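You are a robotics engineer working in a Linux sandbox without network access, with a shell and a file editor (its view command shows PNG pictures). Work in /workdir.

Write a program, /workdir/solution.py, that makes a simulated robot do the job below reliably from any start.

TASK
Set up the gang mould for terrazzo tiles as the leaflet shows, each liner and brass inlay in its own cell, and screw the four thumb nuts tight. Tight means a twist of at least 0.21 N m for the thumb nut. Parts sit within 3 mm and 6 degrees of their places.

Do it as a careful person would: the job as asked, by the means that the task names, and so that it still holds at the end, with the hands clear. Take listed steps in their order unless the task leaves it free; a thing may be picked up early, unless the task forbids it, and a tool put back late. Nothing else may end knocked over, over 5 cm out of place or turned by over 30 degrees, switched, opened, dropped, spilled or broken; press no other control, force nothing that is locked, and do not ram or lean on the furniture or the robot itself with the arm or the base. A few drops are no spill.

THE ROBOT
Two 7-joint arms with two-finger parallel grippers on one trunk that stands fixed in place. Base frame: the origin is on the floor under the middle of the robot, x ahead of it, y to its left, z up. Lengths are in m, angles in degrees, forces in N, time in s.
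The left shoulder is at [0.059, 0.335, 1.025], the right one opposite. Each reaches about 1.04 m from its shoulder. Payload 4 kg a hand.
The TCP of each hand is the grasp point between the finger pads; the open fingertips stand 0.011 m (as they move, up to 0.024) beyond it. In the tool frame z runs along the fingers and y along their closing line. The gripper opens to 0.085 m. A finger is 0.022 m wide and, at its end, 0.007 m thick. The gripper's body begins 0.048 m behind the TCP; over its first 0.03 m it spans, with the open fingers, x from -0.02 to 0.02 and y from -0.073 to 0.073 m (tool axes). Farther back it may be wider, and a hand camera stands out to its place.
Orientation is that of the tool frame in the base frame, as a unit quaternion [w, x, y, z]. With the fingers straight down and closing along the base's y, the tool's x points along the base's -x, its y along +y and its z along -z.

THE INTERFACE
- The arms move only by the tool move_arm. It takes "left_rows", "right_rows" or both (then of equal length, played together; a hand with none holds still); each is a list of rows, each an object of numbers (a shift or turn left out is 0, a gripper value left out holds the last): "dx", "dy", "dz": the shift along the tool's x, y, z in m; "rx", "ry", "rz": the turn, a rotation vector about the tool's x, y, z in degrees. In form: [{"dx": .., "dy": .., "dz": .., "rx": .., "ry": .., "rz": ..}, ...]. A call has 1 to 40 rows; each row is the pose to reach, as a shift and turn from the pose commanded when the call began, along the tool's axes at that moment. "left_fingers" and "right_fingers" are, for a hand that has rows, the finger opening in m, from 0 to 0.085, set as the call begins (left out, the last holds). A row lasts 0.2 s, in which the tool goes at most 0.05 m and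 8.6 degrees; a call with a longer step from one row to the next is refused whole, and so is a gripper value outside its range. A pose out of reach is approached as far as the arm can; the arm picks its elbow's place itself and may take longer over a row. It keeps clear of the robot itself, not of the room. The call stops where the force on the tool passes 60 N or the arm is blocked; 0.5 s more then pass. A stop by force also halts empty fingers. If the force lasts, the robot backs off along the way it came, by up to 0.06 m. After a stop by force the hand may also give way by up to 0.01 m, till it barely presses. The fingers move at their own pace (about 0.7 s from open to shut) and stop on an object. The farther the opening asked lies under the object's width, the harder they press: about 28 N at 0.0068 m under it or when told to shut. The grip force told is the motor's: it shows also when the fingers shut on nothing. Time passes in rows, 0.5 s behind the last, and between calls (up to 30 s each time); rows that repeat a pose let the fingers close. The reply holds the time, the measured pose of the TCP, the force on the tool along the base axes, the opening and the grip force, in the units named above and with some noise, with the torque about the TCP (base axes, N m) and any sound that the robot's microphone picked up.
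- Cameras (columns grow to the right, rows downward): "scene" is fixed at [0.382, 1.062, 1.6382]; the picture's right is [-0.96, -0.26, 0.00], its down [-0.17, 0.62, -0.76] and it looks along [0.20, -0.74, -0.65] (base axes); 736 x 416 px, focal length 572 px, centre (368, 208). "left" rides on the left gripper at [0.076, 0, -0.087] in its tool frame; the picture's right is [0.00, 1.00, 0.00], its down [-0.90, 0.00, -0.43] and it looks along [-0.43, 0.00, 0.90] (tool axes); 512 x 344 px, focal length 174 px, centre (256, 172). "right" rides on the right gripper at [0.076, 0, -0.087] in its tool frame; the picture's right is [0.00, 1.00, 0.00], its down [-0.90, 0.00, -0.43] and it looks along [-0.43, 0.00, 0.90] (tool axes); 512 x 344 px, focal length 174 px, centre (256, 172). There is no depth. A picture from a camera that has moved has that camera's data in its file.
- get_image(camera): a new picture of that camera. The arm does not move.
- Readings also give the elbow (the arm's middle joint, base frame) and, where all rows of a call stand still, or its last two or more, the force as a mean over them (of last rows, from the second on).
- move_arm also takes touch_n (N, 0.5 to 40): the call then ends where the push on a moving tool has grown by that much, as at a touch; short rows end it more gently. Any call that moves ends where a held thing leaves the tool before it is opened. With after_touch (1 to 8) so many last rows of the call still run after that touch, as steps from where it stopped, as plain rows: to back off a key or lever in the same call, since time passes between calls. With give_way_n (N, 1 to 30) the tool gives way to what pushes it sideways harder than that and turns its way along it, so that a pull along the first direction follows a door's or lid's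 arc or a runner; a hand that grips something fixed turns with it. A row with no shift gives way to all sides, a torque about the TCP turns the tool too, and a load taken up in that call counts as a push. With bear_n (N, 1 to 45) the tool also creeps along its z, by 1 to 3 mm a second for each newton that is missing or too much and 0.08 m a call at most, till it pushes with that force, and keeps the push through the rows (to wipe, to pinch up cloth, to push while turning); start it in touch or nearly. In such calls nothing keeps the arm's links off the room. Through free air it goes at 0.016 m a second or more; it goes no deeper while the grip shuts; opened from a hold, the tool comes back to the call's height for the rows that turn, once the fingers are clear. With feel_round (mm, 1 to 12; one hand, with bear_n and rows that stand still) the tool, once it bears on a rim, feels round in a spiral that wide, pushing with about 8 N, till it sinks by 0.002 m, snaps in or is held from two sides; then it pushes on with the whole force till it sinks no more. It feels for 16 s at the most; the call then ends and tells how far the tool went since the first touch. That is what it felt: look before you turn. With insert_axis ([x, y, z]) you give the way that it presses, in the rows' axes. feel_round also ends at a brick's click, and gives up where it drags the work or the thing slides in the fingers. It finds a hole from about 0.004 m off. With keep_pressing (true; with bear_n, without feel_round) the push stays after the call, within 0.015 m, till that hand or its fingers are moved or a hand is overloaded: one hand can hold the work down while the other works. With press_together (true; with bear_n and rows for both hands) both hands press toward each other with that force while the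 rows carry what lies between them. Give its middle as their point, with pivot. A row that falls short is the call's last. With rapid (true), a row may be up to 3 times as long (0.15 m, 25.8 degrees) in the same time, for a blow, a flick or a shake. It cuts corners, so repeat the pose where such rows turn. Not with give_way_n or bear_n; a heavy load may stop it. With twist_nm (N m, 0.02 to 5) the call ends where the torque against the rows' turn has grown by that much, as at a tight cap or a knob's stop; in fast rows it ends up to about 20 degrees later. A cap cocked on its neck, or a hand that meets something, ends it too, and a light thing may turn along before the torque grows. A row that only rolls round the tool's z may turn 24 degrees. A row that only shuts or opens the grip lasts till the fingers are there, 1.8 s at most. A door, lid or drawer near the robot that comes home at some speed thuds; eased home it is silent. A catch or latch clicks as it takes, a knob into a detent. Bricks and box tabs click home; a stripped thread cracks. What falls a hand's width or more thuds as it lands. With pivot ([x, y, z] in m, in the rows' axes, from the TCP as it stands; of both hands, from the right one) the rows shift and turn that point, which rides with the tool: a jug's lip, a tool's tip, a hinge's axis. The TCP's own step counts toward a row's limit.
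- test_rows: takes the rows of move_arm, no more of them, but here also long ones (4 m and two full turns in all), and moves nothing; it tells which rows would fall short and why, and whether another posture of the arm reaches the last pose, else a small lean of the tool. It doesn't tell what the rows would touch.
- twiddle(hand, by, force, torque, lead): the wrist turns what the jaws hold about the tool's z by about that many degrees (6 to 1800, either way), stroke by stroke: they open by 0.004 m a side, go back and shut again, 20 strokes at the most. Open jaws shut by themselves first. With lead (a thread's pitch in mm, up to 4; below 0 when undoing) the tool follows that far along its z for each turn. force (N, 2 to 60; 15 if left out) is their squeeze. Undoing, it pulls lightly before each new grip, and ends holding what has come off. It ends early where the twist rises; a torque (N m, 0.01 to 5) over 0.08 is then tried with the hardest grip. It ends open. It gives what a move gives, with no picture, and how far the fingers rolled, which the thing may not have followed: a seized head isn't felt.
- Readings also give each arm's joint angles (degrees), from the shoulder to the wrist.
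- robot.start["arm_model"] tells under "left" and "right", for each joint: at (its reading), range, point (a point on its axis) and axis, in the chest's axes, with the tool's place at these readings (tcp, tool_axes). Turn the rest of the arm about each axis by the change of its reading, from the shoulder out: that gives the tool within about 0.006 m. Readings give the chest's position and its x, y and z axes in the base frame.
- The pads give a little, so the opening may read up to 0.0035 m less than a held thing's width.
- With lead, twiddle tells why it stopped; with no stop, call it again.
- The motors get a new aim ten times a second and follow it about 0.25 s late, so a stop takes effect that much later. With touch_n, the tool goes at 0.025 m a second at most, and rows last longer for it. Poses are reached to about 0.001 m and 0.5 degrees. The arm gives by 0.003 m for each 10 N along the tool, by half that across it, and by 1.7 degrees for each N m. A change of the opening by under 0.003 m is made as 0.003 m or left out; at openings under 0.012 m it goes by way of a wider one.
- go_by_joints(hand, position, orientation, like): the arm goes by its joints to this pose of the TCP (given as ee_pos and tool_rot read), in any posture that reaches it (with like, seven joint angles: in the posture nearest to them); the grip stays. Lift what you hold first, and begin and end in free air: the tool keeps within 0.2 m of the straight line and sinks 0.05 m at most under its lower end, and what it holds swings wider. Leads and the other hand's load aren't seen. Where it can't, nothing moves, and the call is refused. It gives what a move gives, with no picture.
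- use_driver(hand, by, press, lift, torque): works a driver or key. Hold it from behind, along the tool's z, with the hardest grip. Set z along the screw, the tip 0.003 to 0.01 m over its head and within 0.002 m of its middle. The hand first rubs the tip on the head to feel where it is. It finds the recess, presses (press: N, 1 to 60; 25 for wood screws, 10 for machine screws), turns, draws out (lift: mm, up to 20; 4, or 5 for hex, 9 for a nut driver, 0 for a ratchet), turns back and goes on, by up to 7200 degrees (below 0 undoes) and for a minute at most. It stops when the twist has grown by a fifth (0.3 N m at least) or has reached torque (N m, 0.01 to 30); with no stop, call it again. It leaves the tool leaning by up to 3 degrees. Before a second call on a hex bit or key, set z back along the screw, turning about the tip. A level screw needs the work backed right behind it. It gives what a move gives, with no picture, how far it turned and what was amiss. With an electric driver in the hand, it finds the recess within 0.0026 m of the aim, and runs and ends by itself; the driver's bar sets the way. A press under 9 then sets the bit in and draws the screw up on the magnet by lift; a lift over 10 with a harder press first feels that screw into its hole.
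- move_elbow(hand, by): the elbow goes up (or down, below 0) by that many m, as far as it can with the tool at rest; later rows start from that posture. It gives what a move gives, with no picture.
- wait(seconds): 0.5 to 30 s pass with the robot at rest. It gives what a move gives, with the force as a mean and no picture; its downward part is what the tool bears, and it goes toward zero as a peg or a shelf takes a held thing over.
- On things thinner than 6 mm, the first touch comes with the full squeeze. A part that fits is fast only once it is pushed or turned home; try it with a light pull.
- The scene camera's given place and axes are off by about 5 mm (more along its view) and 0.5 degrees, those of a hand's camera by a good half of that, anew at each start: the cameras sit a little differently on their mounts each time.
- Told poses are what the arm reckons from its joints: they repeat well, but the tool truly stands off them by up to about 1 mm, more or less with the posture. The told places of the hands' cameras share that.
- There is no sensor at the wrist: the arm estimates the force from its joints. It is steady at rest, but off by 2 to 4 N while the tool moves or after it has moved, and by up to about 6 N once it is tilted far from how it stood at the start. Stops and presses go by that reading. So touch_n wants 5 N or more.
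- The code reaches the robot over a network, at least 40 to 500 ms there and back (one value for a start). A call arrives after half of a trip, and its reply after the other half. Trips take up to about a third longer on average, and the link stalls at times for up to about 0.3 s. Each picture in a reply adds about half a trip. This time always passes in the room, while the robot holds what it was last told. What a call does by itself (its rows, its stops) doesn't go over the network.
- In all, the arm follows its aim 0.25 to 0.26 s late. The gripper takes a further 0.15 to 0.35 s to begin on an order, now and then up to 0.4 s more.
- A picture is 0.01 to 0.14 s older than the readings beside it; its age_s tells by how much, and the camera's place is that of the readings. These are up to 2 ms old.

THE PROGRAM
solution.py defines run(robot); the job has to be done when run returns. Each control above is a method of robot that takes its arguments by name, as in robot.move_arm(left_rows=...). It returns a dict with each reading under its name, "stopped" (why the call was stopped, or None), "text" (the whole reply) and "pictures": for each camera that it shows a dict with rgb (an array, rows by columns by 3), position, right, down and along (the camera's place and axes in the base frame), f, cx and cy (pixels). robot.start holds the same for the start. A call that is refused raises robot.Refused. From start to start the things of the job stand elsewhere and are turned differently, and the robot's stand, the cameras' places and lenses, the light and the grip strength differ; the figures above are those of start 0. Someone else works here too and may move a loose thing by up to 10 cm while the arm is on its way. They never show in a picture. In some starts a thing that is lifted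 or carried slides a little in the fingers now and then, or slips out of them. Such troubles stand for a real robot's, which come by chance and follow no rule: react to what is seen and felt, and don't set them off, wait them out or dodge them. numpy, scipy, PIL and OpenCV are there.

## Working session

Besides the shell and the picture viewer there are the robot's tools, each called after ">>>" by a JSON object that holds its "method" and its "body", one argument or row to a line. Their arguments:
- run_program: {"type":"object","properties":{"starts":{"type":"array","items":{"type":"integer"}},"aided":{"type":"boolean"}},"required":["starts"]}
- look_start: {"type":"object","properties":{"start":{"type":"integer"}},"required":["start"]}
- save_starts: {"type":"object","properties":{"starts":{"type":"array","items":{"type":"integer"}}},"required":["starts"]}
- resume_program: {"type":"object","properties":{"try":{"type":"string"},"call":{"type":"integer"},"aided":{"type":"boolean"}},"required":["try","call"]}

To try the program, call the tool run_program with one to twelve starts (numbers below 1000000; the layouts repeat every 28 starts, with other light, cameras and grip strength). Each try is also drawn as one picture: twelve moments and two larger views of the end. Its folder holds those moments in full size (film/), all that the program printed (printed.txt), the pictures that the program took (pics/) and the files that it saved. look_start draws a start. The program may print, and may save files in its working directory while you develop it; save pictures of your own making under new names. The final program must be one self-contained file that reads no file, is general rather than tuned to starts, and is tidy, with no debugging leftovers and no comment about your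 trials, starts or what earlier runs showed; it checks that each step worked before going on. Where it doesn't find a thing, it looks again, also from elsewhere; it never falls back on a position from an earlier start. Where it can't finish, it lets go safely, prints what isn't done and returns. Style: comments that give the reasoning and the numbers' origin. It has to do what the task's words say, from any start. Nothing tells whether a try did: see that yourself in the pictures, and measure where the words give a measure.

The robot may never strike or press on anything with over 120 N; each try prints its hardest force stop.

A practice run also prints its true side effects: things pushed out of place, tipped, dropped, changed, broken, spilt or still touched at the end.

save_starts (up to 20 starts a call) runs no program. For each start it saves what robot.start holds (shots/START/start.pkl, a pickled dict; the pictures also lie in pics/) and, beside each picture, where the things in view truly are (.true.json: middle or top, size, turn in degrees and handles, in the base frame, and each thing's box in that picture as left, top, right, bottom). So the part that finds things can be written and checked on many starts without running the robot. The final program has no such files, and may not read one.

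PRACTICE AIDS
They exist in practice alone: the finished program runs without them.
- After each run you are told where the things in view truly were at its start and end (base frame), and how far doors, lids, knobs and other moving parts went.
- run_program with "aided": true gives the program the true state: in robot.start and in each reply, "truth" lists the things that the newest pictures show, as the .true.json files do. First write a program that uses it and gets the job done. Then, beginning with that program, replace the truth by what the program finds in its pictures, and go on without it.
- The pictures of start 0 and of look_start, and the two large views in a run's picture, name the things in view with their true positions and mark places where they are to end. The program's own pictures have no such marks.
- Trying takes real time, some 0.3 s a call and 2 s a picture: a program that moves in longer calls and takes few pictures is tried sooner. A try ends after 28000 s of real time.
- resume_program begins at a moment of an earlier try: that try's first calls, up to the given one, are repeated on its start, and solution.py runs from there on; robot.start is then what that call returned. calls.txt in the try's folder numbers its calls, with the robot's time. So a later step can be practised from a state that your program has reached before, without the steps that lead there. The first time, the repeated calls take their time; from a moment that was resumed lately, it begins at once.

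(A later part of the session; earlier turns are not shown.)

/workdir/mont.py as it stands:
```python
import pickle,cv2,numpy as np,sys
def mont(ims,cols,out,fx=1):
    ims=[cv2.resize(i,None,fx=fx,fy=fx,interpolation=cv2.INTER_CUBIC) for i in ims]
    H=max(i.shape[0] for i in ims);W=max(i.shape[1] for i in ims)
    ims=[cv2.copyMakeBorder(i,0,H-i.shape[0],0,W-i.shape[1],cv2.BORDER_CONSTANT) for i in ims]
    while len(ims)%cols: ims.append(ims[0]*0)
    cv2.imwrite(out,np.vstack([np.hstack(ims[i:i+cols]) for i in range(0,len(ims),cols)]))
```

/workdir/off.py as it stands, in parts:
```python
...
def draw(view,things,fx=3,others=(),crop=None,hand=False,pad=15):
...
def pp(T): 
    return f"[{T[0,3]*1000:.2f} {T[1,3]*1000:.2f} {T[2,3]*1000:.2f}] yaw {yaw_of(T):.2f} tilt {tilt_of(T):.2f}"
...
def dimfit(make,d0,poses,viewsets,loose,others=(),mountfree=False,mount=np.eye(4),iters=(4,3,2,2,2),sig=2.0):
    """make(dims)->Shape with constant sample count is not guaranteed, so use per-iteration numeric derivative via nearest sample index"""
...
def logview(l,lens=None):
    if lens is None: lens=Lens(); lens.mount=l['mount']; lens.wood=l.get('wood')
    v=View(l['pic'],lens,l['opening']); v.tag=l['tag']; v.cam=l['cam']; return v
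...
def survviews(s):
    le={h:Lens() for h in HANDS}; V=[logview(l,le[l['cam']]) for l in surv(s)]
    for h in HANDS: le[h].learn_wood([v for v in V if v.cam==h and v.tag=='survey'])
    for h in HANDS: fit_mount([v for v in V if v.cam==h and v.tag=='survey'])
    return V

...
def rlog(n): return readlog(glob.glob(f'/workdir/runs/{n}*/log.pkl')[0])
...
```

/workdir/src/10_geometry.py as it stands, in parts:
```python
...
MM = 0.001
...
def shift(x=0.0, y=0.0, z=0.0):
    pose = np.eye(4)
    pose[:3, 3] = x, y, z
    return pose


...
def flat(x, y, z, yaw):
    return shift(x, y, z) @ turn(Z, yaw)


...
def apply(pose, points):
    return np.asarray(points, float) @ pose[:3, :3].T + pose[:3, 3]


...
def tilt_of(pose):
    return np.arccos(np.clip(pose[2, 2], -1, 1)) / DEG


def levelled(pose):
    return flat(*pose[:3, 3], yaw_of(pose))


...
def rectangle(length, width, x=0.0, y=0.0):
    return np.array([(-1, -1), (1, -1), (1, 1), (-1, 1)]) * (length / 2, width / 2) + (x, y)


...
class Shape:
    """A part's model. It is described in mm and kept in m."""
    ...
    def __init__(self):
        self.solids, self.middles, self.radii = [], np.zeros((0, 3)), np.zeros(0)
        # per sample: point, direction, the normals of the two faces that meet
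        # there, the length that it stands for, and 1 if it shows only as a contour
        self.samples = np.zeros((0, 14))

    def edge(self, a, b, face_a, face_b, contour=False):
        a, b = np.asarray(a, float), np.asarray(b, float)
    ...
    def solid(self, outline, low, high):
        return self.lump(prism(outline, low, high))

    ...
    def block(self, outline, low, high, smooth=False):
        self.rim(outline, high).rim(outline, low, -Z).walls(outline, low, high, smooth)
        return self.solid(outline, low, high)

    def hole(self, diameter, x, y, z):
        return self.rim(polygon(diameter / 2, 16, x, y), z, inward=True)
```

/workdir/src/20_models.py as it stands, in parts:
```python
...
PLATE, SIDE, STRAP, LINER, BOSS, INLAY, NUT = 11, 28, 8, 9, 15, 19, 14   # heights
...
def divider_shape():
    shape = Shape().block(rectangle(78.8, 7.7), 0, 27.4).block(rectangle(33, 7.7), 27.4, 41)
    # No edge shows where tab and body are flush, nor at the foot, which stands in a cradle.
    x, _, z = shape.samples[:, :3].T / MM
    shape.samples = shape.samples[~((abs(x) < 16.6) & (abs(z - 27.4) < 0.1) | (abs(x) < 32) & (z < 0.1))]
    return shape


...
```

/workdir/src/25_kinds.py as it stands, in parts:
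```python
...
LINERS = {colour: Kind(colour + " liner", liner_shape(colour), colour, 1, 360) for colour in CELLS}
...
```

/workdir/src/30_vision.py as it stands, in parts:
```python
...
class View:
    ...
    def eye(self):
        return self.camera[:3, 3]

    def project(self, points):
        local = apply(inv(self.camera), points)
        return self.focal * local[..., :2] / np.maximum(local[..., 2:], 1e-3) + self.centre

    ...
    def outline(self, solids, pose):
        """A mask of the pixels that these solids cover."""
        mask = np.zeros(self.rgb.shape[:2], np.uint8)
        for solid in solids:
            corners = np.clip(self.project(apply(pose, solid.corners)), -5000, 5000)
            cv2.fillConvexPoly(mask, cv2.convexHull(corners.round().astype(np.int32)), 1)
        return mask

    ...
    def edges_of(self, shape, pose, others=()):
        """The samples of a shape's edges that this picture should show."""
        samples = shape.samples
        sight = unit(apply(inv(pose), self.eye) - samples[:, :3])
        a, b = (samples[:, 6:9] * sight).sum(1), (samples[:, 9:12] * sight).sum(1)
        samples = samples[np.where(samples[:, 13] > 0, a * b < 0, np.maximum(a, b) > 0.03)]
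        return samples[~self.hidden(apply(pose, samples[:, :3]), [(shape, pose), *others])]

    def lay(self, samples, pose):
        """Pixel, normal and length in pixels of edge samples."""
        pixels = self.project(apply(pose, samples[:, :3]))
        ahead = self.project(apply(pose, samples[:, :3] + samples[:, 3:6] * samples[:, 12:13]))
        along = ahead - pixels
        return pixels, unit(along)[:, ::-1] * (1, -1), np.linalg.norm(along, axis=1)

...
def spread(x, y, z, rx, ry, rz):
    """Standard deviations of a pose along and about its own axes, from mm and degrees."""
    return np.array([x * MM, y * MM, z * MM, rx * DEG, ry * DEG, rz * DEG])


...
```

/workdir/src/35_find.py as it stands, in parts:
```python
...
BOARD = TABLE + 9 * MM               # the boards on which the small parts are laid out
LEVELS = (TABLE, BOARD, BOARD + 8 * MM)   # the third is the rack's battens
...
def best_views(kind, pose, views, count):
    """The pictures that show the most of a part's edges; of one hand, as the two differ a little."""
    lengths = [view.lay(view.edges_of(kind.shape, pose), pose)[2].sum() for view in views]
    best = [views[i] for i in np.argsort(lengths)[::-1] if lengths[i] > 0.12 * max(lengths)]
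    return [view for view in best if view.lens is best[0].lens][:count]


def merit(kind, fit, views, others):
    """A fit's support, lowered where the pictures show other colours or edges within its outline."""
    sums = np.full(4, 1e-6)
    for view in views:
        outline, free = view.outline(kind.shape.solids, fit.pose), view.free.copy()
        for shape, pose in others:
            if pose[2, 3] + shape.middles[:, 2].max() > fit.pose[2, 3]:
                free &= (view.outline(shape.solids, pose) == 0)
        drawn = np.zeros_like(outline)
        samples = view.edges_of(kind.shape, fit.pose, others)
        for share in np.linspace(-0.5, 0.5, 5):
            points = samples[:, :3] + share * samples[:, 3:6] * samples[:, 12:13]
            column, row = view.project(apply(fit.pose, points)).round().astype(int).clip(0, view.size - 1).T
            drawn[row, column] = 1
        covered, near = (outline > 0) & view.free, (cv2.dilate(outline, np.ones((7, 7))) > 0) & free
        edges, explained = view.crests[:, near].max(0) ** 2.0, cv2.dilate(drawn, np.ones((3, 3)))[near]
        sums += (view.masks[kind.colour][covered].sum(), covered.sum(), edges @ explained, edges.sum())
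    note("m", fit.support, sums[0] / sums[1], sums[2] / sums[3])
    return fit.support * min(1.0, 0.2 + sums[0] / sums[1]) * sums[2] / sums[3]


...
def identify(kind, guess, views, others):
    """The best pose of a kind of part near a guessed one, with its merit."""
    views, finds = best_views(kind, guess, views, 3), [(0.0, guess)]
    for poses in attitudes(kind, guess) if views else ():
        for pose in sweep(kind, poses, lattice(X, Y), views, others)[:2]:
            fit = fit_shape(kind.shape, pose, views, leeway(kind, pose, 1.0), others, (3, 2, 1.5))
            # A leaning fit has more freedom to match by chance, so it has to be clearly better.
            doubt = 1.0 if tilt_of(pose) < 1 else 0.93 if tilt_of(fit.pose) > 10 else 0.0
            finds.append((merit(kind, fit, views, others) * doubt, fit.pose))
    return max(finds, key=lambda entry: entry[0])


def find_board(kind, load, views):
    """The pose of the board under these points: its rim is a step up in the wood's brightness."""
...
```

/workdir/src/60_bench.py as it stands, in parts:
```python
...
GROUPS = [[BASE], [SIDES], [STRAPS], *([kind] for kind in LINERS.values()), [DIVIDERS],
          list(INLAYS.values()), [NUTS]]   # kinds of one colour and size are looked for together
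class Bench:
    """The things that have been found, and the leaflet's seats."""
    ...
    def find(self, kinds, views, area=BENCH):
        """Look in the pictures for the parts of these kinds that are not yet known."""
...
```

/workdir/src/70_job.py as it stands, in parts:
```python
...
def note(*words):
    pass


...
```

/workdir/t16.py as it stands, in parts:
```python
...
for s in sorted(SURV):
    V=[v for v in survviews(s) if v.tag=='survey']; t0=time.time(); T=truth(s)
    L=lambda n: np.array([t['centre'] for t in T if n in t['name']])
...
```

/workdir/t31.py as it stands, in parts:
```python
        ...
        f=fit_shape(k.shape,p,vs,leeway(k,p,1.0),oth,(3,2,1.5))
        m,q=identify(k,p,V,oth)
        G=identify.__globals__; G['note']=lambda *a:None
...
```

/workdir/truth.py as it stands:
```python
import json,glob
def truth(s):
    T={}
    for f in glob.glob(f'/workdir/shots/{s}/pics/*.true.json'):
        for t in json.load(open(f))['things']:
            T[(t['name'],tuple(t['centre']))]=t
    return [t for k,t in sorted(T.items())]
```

View /workdir/v/a.png

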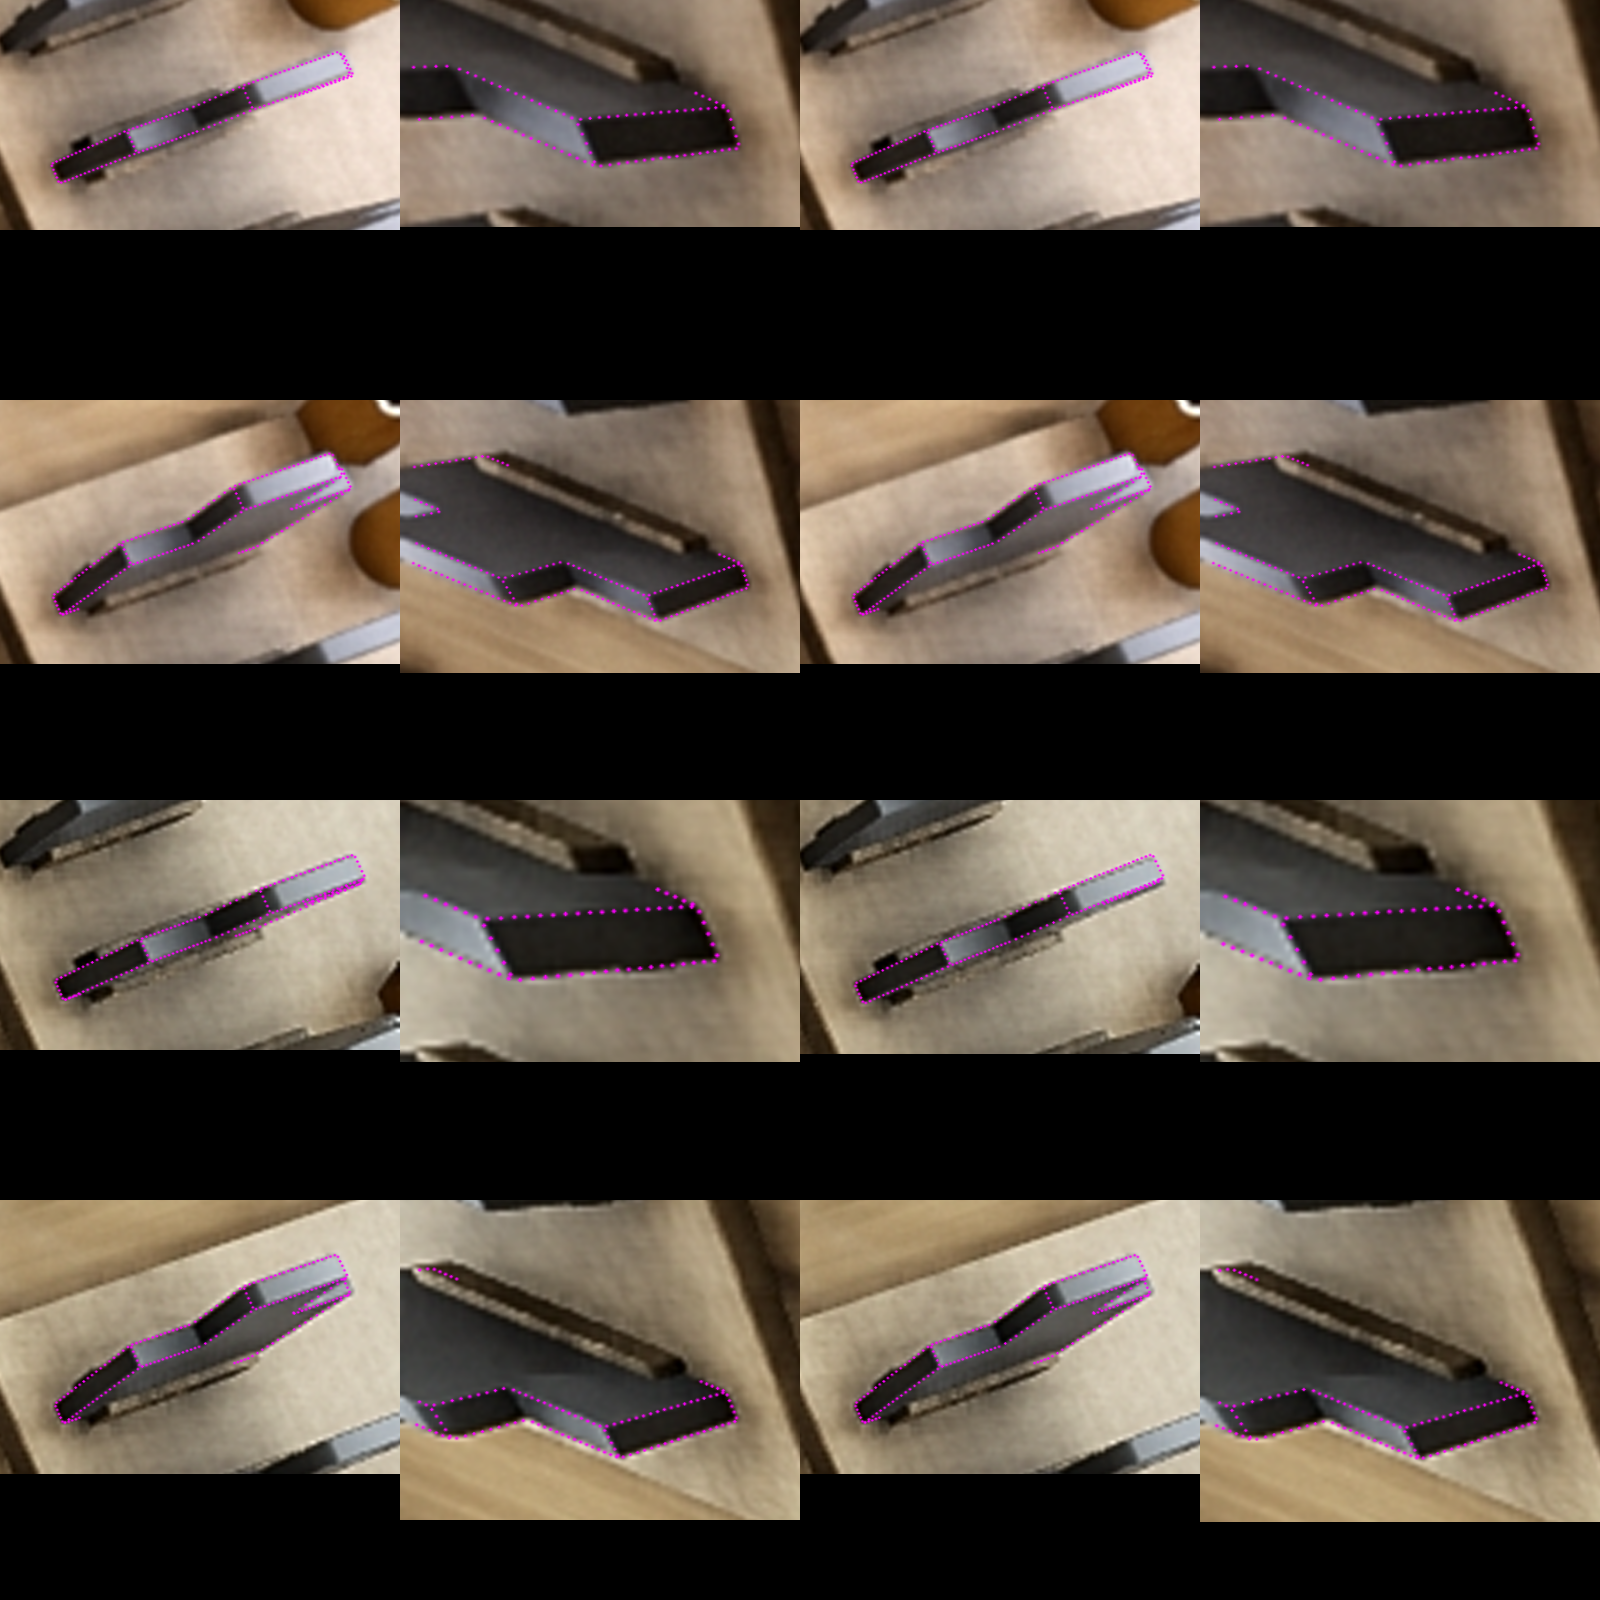

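```bash
cd /workdir; python3 -c "
from truth import truth
seen=set()
for t in truth(0)+truth(3):
    if t['name'] not in seen: print({k:v for k,v in t.items() if k not in('box',)}); seen.add(t['name'])
" | cut -c1-220
cat > t32.py <<'E'
from off import *
from truth import truth
def make(d):
    shape = Shape().block(rectangle(d['L'], d['T']), 0, d['H']).block(rectangle(d['l'], d['t']), d['H'], d['h'])
    x, _, z = shape.samples[:, :3].T / MM
    shape.samples = shape.samples[~((abs(x) < d['l']/2+.1) & (abs(z - d['H']) < 0.1) | (abs(x) < 32) & (z < 0.1))]
    return shape
for s in (0,1,2,3,7,11,14,19,22):
    V=survviews(s); T=truth(s); P=[flat(*t['centre'][:2],BOARD,t['yaw']) for t in T if t['name']=='divider']
    W=[[v for v in V if v.cam=='right' and np.linalg.norm(v.eye[:2]-p[:2,3])<.2] for p in P]
    d,Q,_=dimfit(make,dict(L=78.8,T=7.7,H=27.4,l=33,t=7.7,h=41),P,W,spread(1,1,.3,.1,.1,.5))
E
python3 t32.py
```

```text
{'name': 'blue liner', 'centre': [0.574, 0.166, 0.756], 'size': [0.048, 0.068, 0.015], 'yaw': -86.0, 'tilt': 0, 'foot_top_z': [0.749, 0.764]}
{'name': 'clamp strap', 'centre': [0.684, 0.434, 0.761], 'size': [0.256, 0.03, 0.008], 'yaw': 2.0, 'tilt': 0, 'foot_top_z': [0.757, 0.765]}
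{'name': 'divider', 'centre': [0.585, -0.195, 0.77], 'size': [0.079, 0.008, 0.041], 'yaw': -90.0, 'tilt': 0, 'foot_top_z': [0.749, 0.79]}
{'name': 'gang mould base', 'centre': [0.754, 0.025, 0.767], 'size': [0.28, 0.15, 0.055], 'yaw': -89.0, 'tilt': 0, 'foot_top_z': [0.74, 0.795]}
{'name': 'green liner', 'centre': [0.61, -0.07, 0.755], 'size': [0.048, 0.068, 0.012], 'yaw': -14.0, 'tilt': 0, 'foot_top_z': [0.749, 0.761]}
{'name': 'hexagon inlay', 'centre': [0.814, -0.287, 0.758], 'size': [0.032, 0.037, 0.019], 'yaw': -91.0, 'tilt': 0, 'foot_top_z': [0.749, 0.768]}
{'name': 'red liner', 'centre': [0.531, -0.081, 0.755], 'size': [0.048, 0.068, 0.015], 'yaw': 14.0, 'tilt': 13, 'foot_top_z': [0.74, 0.769]}
{'name': 'round inlay', 'centre': [0.765, -0.284, 0.758], 'size': [0.033, 0.033, 0.019], 'yaw': -90.0, 'tilt': 0, 'foot_top_z': [0.749, 0.768]}
{'name': 'slotted side', 'centre': [0.688, 0.319, 0.771], 'size': [0.256, 0.03, 0.028], 'yaw': 2.0, 'tilt': 0, 'foot_top_z': [0.757, 0.785]}
{'name': 'square inlay', 'centre': [0.536, -0.179, 0.755], 'size': [0.03, 0.03, 0.019], 'yaw': -13.0, 'tilt': 22, 'foot_top_z': [0.74, 0.771]}
L=78.77(0.12) T=7.45(0.08) H=27.36(0.20) l=32.36(0.23) t=7.76(0.11) h=41.07(0.21) | support 0.58 rms 0.38
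L=78.42(0.17) T=7.42(0.10) H=26.76(0.25) l=32.71(0.15) t=7.87(0.08) h=40.37(0.23) | support 0.53 rms 0.38
L=78.30(0.17) T=7.55(0.11) H=27.10(0.26) l=32.70(0.17) t=7.81(0.08) h=41.05(0.24) | support 0.48 rms 0.39
L=78.54(0.14) T=7.34(0.10) H=26.92(0.24) l=31.57(0.31) t=7.89(0.12) h=40.74(0.24) | support 0.51 rms 0.39
L=78.83(0.15) T=7.71(0.11) H=26.17(0.30) l=32.81(0.24) t=7.83(0.10) h=40.27(0.29) | support 0.51 rms 0.39
L=78.92(0.12) T=7.78(0.08) H=26.83(0.20) l=32.19(0.24) t=7.79(0.11) h=40.98(0.22) | support 0.56 rms 0.37
L=78.68(0.13) T=7.10(0.08) H=27.76(0.21) l=32.21(0.27) t=7.45(0.13) h=41.53(0.24) | support 0.55 rms 0.38
L=78.75(0.12) T=7.18(0.09) H=26.92(0.22) l=33.25(0.24) t=7.68(0.11) h=40.43(0.22) | support 0.53 rms 0.36
L=78.78(0.12) T=7.70(0.08) H=26.90(0.20) l=32.00(0.28) t=7.71(0.12) h=40.86(0.22) | support 0.55 rms 0.38
```

```bash
cd /workdir; cat > t33.py <<'E'
from off import *
from truth import truth
def make(d):
    shape = Shape().block(rectangle(d['W'], d['L']), 0, d['H']).hole(d['D'], 0, d['py'], d['H'])
    for rib in range(6):
        shape.block(rectangle(d['rl'], d['rw'], 0, rib * d['p'] + d['r0']), d['H'], d['h'])
    return shape
for s in (0,1,2,3,7,8,11,13,14,19,22,24):
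    V=survviews(s); T=truth(s); P=[flat(*t['centre'][:2],t['foot_top_z'][0],t['yaw']) for t in T if t['name']=='green liner' and not t['tilt']]
    if not P: continue
    W=[best_views(LINERS['green'],p,V,4) for p in P]
    d,Q,_=dimfit(make,dict(W=48.2,L=68.2,H=9,D=8.5,py=24,rl=44,rw=3.6,p=8.1,r0=-29.5,h=11.8),P,W,spread(1,1,.5,.1,.1,.5),iters=(3,2,2,2))
E
python3 t33.py
```

```text
W=48.52(0.13) L=67.68(0.12) H=8.82(0.21) D=9.20(0.27) py=22.96(0.22) rl=43.72(0.28) rw=3.50(0.06) p=7.82(0.02) r0=-29.06(0.09) h=10.11(0.25) | support 0.45 rms 0.53
W=48.25(0.18) L=68.53(0.22) H=7.81(0.45) D=8.45(0.33) py=24.38(0.25) rl=44.97(0.32) rw=3.12(0.09) p=7.79(0.03) r0=-30.88(0.14) h=21.62(0.49) | support 0.45 rms 0.48
W=46.36(0.20) L=68.53(0.21) H=8.36(0.46) D=7.93(0.43) py=23.81(0.29) rl=46.87(0.32) rw=3.49(0.08) p=8.15(0.02) r0=-30.35(0.13) h=8.37(0.48) | support 0.64 rms 0.26
W=46.71(0.17) L=69.02(0.18) H=8.63(0.18) D=7.83(0.24) py=24.35(0.17) rl=44.73(0.52) rw=3.67(0.09) p=8.17(0.02) r0=-30.57(0.14) h=8.68(0.25) | support 0.56 rms 0.36
W=47.70(0.27) L=68.74(0.30) H=8.55(0.42) D=8.62(0.33) py=24.23(0.25) rl=46.04(0.57) rw=4.77(0.09) p=8.09(0.03) r0=-31.76(0.16) h=9.69(0.54) | support 0.61 rms 0.25
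W=48.16(0.18) L=68.69(0.19) H=9.92(0.29) D=8.21(0.40) py=24.39(0.29) rl=47.26(0.33) rw=3.34(0.09) p=8.00(0.03) r0=-28.38(0.12) h=11.31(0.29) | support 0.55 rms 0.42
W=46.66(0.18) L=68.82(0.26) H=7.96(0.41) D=8.54(0.51) py=24.49(0.36) rl=44.06(0.26) rw=3.46(0.09) p=8.10(0.03) r0=-27.01(0.15) h=8.37(0.43) | support 0.59 rms 0.33
W=48.05(0.16) L=68.20(0.16) H=8.90(0.18) D=8.01(0.26) py=23.70(0.18) rl=43.76(0.39) rw=3.46(0.08) p=8.08(0.02) r0=-30.05(0.11) h=9.06(0.23) | support 0.60 rms 0.26
W=49.32(0.22) L=68.02(0.17) H=10.69(0.46) D=8.40(0.41) py=24.02(0.26) rl=46.94(0.39) rw=2.83(0.09) p=7.99(0.02) r0=-27.65(0.12) h=11.40(0.46) | support 0.52 rms 0.32
W=47.98(0.18) L=67.90(0.18) H=9.14(0.21) D=8.16(0.27) py=24.05(0.19) rl=46.44(0.34) rw=3.41(0.07) p=8.05(0.02) r0=-30.00(0.12) h=9.36(0.24) | support 0.56 rms 0.35
W=46.37(0.17) L=68.03(0.20) H=9.10(0.16) D=8.56(0.56) py=24.10(0.38) rl=42.60(0.26) rw=3.61(0.10) p=8.12(0.03) r0=-28.77(0.14) h=9.91(0.31) | support 0.52 rms 0.34
W=48.46(0.20) L=68.67(0.27) H=7.70(0.45) D=8.62(0.37) py=24.44(0.29) rl=43.29(0.27) rw=3.56(0.09) p=7.87(0.03) r0=-30.59(0.15) h=17.32(0.46) | support 0.55 rms 0.31
```

```bash
cd /workdir; cat > t34.py <<'E'
from off import *
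L=rlog('013'); ims=[]
k=LINERS['green']
for l in L:
    if 'pic' not in l or not l['things']: continue
    v=logview(l); p=[p for n,p in l['things'] if n=='green liner'][0]
    n=v.lay(v.edges_of(k.shape,p),p)[2].sum()
    ims.append((n,l['n'],v,p))
ims.sort(key=lambda e:-e[0]); out=[]
for n,c,v,p in ims[:6]:
    px=v.project(apply(p,k.corners)); lo=np.maximum(px.min(0)-25,0).astype(int); hi=(px.max(0)+25).astype(int)
    im=v.rgb[lo[1]:hi[1],lo[0]:hi[0],::-1]; sc=640/max(im.shape[:2]); im=cv2.resize(np.ascontiguousarray(im),None,fx=sc,fy=sc,interpolation=cv2.INTER_CUBIC)
    im=np.clip((im/255.)**.7*255,0,255).astype(np.uint8)
    out.append(np.pad(im,((0,640-im.shape[0]),(0,640-im.shape[1]),(0,0)))); print(c,n)
cv2.imwrite('v/a.png',np.vstack([np.hstack(out[:3]),np.hstack(out[3:])]))
E
python3 t34.py
```

```text
126 1806.7574637614919
132 1576.65377069093
141 1315.6463382766015
274 1266.2901051651734
224 1255.563692904383
280 1192.9165127629171
```

View /workdir/v/a.png

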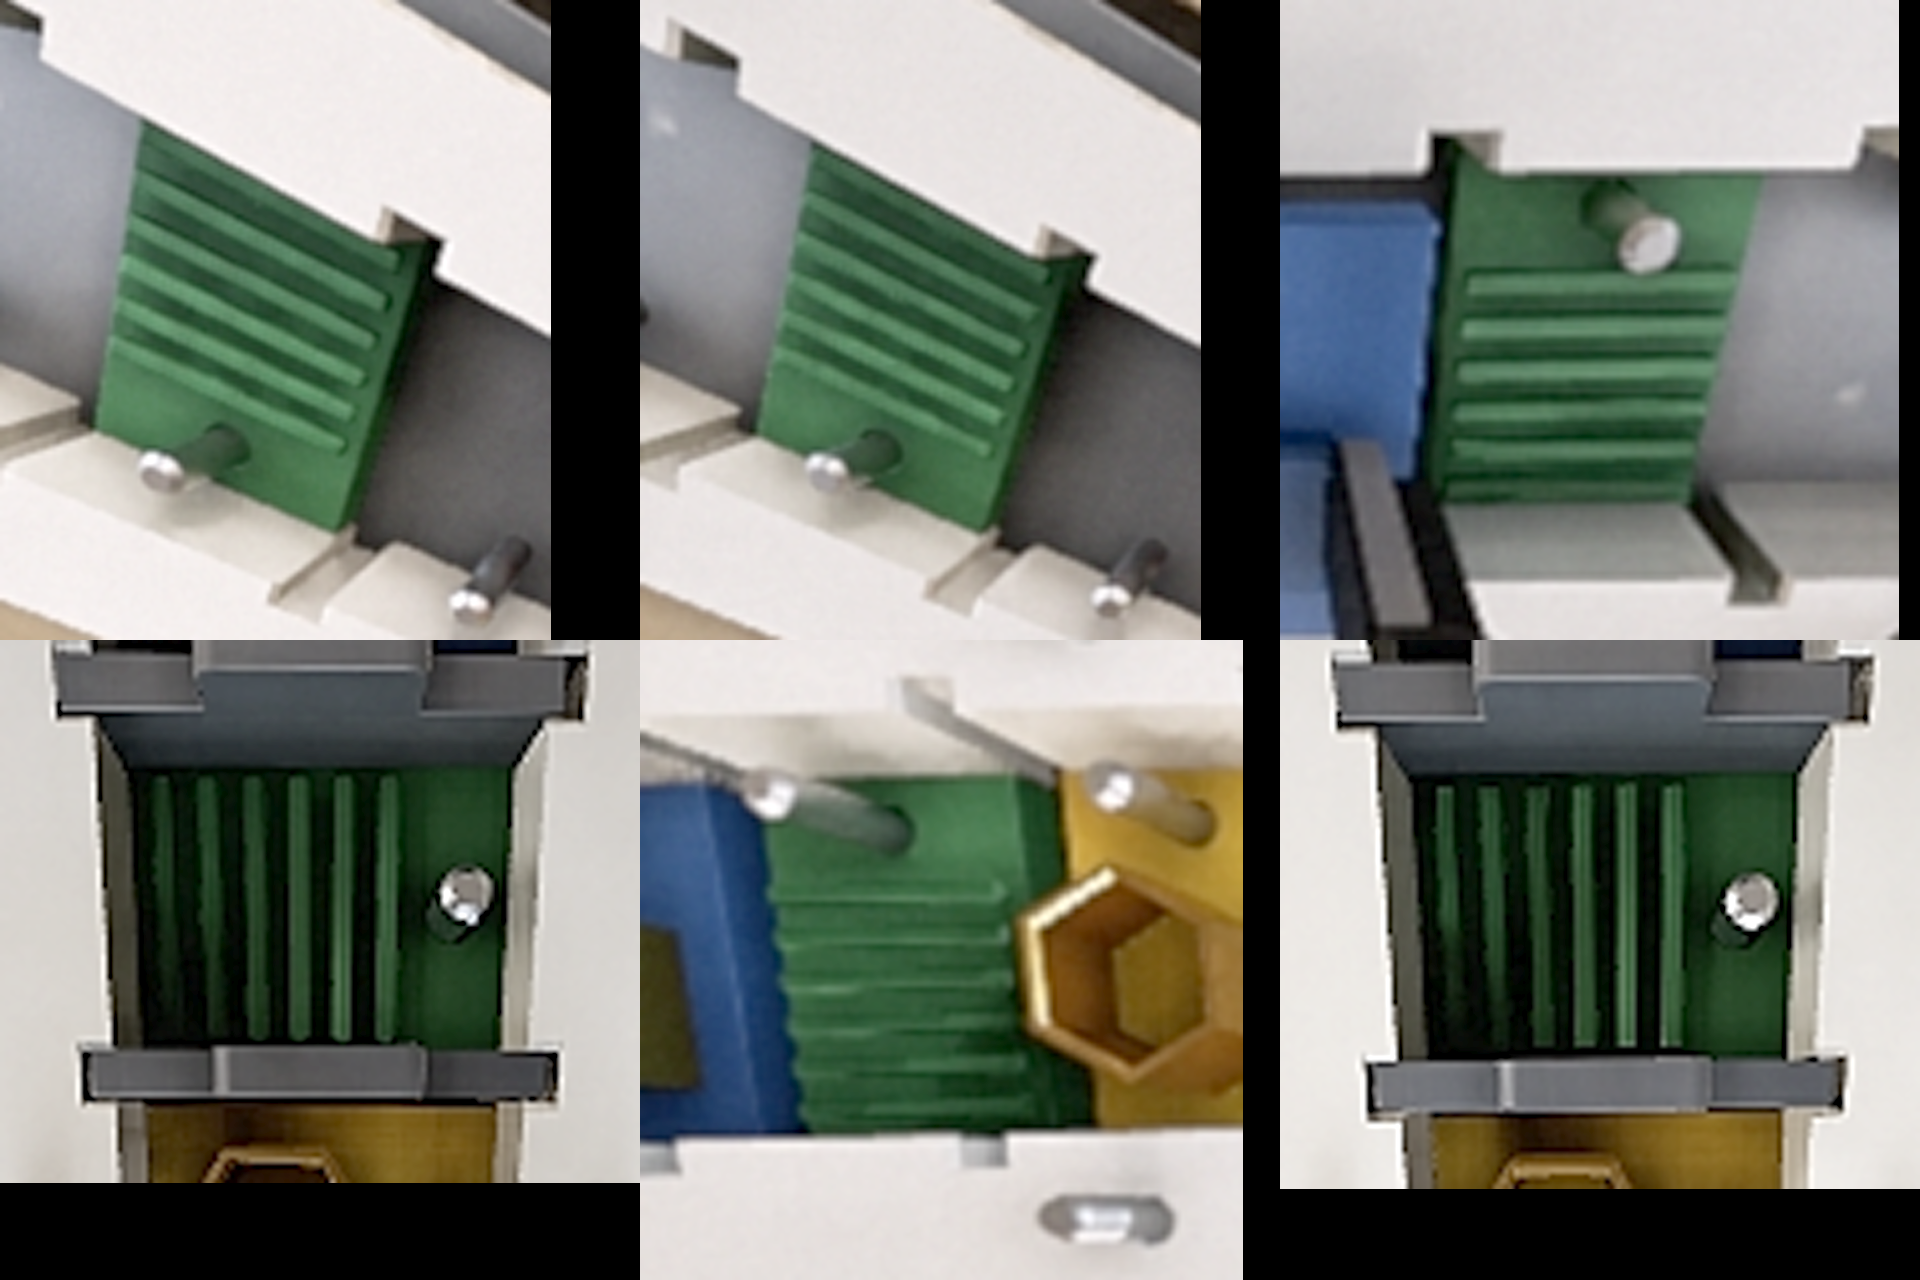

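```bash
cd /workdir; python3 - <<'E'
p='src/10_geometry.py'; s=open(p).read()
s=s.replace('''        self.samples = np.zeros((0, 14))
''','''        self.samples = np.zeros((0, 14))
        self.vague = []   # the solids that show edges which the model leaves out
''')
open(p,'w').write(s)
p='src/20_models.py'; s=open(p).read()
s=s.replace('''    for rib in range(6):
        shape.block(rectangle(44, 3.6, 0, rib * 8.1 - 29.5), LINER, 11)
    return shape
''','''    # Green has rounded ribs instead, whose edges seem to shift with the light.
    shape.vague = shape.solid(rectangle(44, 44, 0, -9), LINER, 11).solids[-1:]
    return shape
''')
s=s.replace("block(rectangle(78.8, 7.7), 0, 27.4).block(rectangle(33, 7.7), 27.4, 41)","block(rectangle(78.8, 7.7), 0, 27).block(rectangle(32.5, 7.7), 27, 41)").replace("(abs(x) < 16.6) & (abs(z - 27.4) < 0.1)","(abs(x) < 16.3) & (abs(z - 27) < 0.1)")
open(p,'w').write(s)
p='src/35_find.py'; s=open(p).read()
s=s.replace('''        outline, free = view.outline(kind.shape.solids, fit.pose), view.free.copy()
''','''        outline = view.outline(kind.shape.solids, fit.pose)
        free = view.free & (view.outline(kind.shape.vague, fit.pose) == 0)
''')
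s=s.replace('''    note("m", fit.support, sums[0] / sums[1], sums[2] / sums[3])
''','')
s=s.replace('''    return max(finds, key=lambda entry: entry[0])


def find_board''','''    score, pose = max(finds, key=lambda entry: entry[0])
    if views and tilt_of(pose) < 1:
        # Depth is what pictures tell worst: slide along the sight line to the nearest level.
        sight = pose[:3, 3] - views[0].eye
        level = min(LEVELS, key=lambda z: abs(z - pose[2, 3]))
        pose = shift(*sight * (level - pose[2, 3]) / sight[2]) @ levelled(pose)
    return score, pose


def find_board''')
open(p,'w').write(s)
s=open('t25.py').read()
s=s.replace("V=survviews(s);","V=[v for v in survviews(s) if v.tag=='survey'];")
open('t25.py','w').write(s)
E
(python3 t25.py 0 1 2 3 7 8 > o1.txt &  python3 t25.py 11 13 14 19 22 24 > o2.txt; wait); cat o1.txt o2.txt
```

```text
0 21 [] [] 18 
    bas 33/3 blu 55/8 div 25/5 gre 40/0 hex 38/39 red 45/0 rou 52/31 slo 48/10 squ 46/30 str 49/5 thu 34/28 yel 44/0
1 21 [] [] 21 
    bas 36/2 blu 43/9 div 26/11 gre 43/6 hex 39/32 red 51/0 rou 46/34 slo 55/11 squ 42/22 str 50/9 thu 28/21 yel 54/0
2 21 [] [('square inlay', 1.5, 30, 25)] 23 
    bas 35/2 blu 55/8 div 23/7 gre 53/0 hex 38/31 red 43/0 rou 40/30 slo 48/3 squ 43/29 str 49/10 thu 48/26 yel 54/0
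3 21 [] [] 20 
    bas 29/3 blu 40/8 div 26/7 gre 57/0 hex 33/33 red 47/0 rou 42/29 slo 46/5 squ 37/23 str 37/14 thu 35/20 yel 42/0
7 21 [] [] 21 
    bas 32/2 blu 45/7 div 24/4 gre 49/0 hex 37/28 red 45/0 rou 38/35 slo 46/9 squ 43/26 str 47/5 thu 30/28 yel 46/0
8 21 [] [] 21 
    bas 35/3 blu 43/7 div 28/7 gre 47/0 hex 38/38 red 50/0 rou 48/32 slo 50/4 squ 42/22 str 37/9 thu 49/16 yel 48/0
11 21 [] [] 19 
    bas 36/2 blu 55/9 div 28/6 gre 42/0 hex 44/40 red 47/0 rou 47/33 slo 53/5 squ 46/25 str 55/8 thu 54/28 yel 53/0
13 21 [] [('clamp strap', 3.8, 0, 0), ('slotted side', 3.3, 0, 0)] 20 
    bas 27/3 blu 38/8 div 24/9 gre 43/0 hex 38/23 red 45/0 rou 33/30 slo 51/8 squ 39/22 str 39/8 thu 48/26 yel 44/0
14 21 [] [] 21 
    bas 31/2 blu 48/8 div 27/10 gre 41/0 hex 44/40 red 52/0 rou 50/40 slo 46/11 squ 40/26 str 45/8 thu 49/43 yel 48/0
19 21 [] [] 21 
    bas 23/2 blu 47/7 div 22/8 gre 54/0 hex 37/28 red 45/0 rou 37/32 slo 60/12 squ 34/30 str 38/8 thu 33/32 yel 41/0
22 21 [] [] 21 
    bas 22/2 blu 45/9 div 30/7 gre 41/0 hex 36/40 red 44/0 rou 50/29 slo 45/9 squ 46/26 str 47/5 thu 51/49 yel 40/4
24 21 [] [('round inlay', 526.2, 37, 22), ('slotted side', 1.8, 0, 5), ('square inlay', 8.6, 0, 0)] 21 
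    bas 28/2 blu 52/6 div 28/6 gre 41/0 hex 24/26 red 47/0 rou 30/28 slo 19/9 squ 30/29 str 41/4 thu 41/13 yel 48/0
```

```bash
cd /workdir; cat > t35.py <<'E'
from off import *
from truth import truth
G=Bench.find.__globals__; _id=G['identify']; ALL=[]
def ident(k,g,V,o):
    r=_id(k,g,V,o); ALL.append((k,*r,best_views(k,g,V,3))); return r
G['identify']=ident; G['note']=lambda *a:None
ims=[]
for a in sys.argv[1:]:
    s,name=a.split(':'); s=int(s); ALL.clear()
    V=[v for v in survviews(s) if v.tag=='survey']; b=Bench()
    for kinds in GROUPS: b.find(kinds,V)
    for k,m,p,vs in sorted(ALL,key=lambda e:-e[1]):
        if name in k.name and m>.2:
            chosen=any(t.pose is p for t in b.things)
            print(s,k.name,round(m,2),pp(p),len(vs),'*' if chosen else '')
            im=draw(vs[0],[(k.shape,p)],fx=5,crop=True,pad=10); sc=240/max(im.shape[:2]); im=cv2.resize(im,None,fx=sc,fy=sc)
            im=np.pad(im,((0,240-im.shape[0]),(0,240-im.shape[1]),(0,0))); cv2.putText(im,f'{s} {k.name[:3]} {m:.2f}{"*"*chosen}',(2,16),0,.6,(0,255,0),2); ims.append(im)
ims+=[ims[0]*0]*(-len(ims)%8)
cv2.imwrite('v/a.png',np.vstack([np.hstack(ims[i:i+8]) for i in range(0,len(ims),8)]))
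E
python3 t35.py 24:inlay 22:nut 0:inlay
```

```text
24 round inlay 0.3 [563.61 -680.06 751.63] yaw 0.05 tilt 37.01 1 *
24 square inlay 0.3 [709.24 -171.38 740.00] yaw 56.41 tilt 0.00 3 *
24 square inlay 0.29 [560.93 -676.64 754.22] yaw 50.06 tilt 36.87 1 
24 round inlay 0.28 [828.10 -232.80 745.74] yaw -0.16 tilt 24.99 2 
24 hexagon inlay 0.26 [564.78 -678.53 752.76] yaw 47.73 tilt 36.97 1 
24 square inlay 0.25 [755.05 746.53 752.72] yaw 17.78 tilt 42.87 2 
24 hexagon inlay 0.24 [550.66 -173.53 749.00] yaw 45.84 tilt 0.00 3 *
24 round inlay 0.23 [550.66 -172.64 749.00] yaw -0.00 tilt 0.00 3 
24 hexagon inlay 0.22 [828.71 -233.39 745.03] yaw 10.97 tilt 24.77 2 
24 round inlay 0.22 [754.12 747.97 751.35] yaw -0.36 tilt 43.07 2 
24 hexagon inlay 0.2 [755.10 748.12 751.27] yaw 28.64 tilt 42.79 2 
22 thumb nut 0.57 [654.64 -434.28 740.00] yaw 7.96 tilt 0.00 3 *
22 thumb nut 0.55 [734.97 -470.99 740.00] yaw 18.13 tilt 0.00 3 *
22 thumb nut 0.51 [559.71 -362.75 749.00] yaw 28.79 tilt 0.00 3 *
22 thumb nut 0.51 [787.33 -399.02 740.00] yaw -8.44 tilt 0.00 3 *
22 thumb nut 0.49 [791.26 -202.39 746.10] yaw 21.33 tilt 48.83 3 
22 thumb nut 0.21 [581.50 -189.99 749.00] yaw 13.24 tilt 0.00 1 
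0 round inlay 0.52 [764.10 -283.00 749.00] yaw -0.00 tilt 0.00 3 *
0 square inlay 0.46 [538.61 -177.80 746.76] yaw 77.87 tilt 20.81 2 *
0 hexagon inlay 0.39 [764.22 -283.05 749.00] yaw 30.07 tilt 0.00 3 
0 hexagon inlay 0.38 [813.27 -286.03 749.00] yaw 27.29 tilt 0.00 2 *
0 round inlay 0.31 [813.82 -285.78 749.00] yaw 0.00 tilt 0.00 2 
0 square inlay 0.3 [560.84 -677.80 750.00] yaw 18.47 tilt 33.27 1 
0 hexagon inlay 0.26 [542.61 -178.50 749.04] yaw 10.14 tilt 26.97 2 
0 round inlay 0.25 [566.26 -681.27 747.80] yaw -0.53 tilt 32.73 1 
0 round inlay 0.25 [536.08 -176.50 744.95] yaw -0.06 tilt 19.41 2 
0 square inlay 0.25 [765.35 -283.04 749.00] yaw 24.96 tilt 0.00 3 
0 hexagon inlay 0.24 [559.04 -678.90 749.13] yaw 9.84 tilt 33.39 1 
0 square inlay 0.21 [814.49 -285.96 749.00] yaw 42.44 tilt 0.00 2 
```

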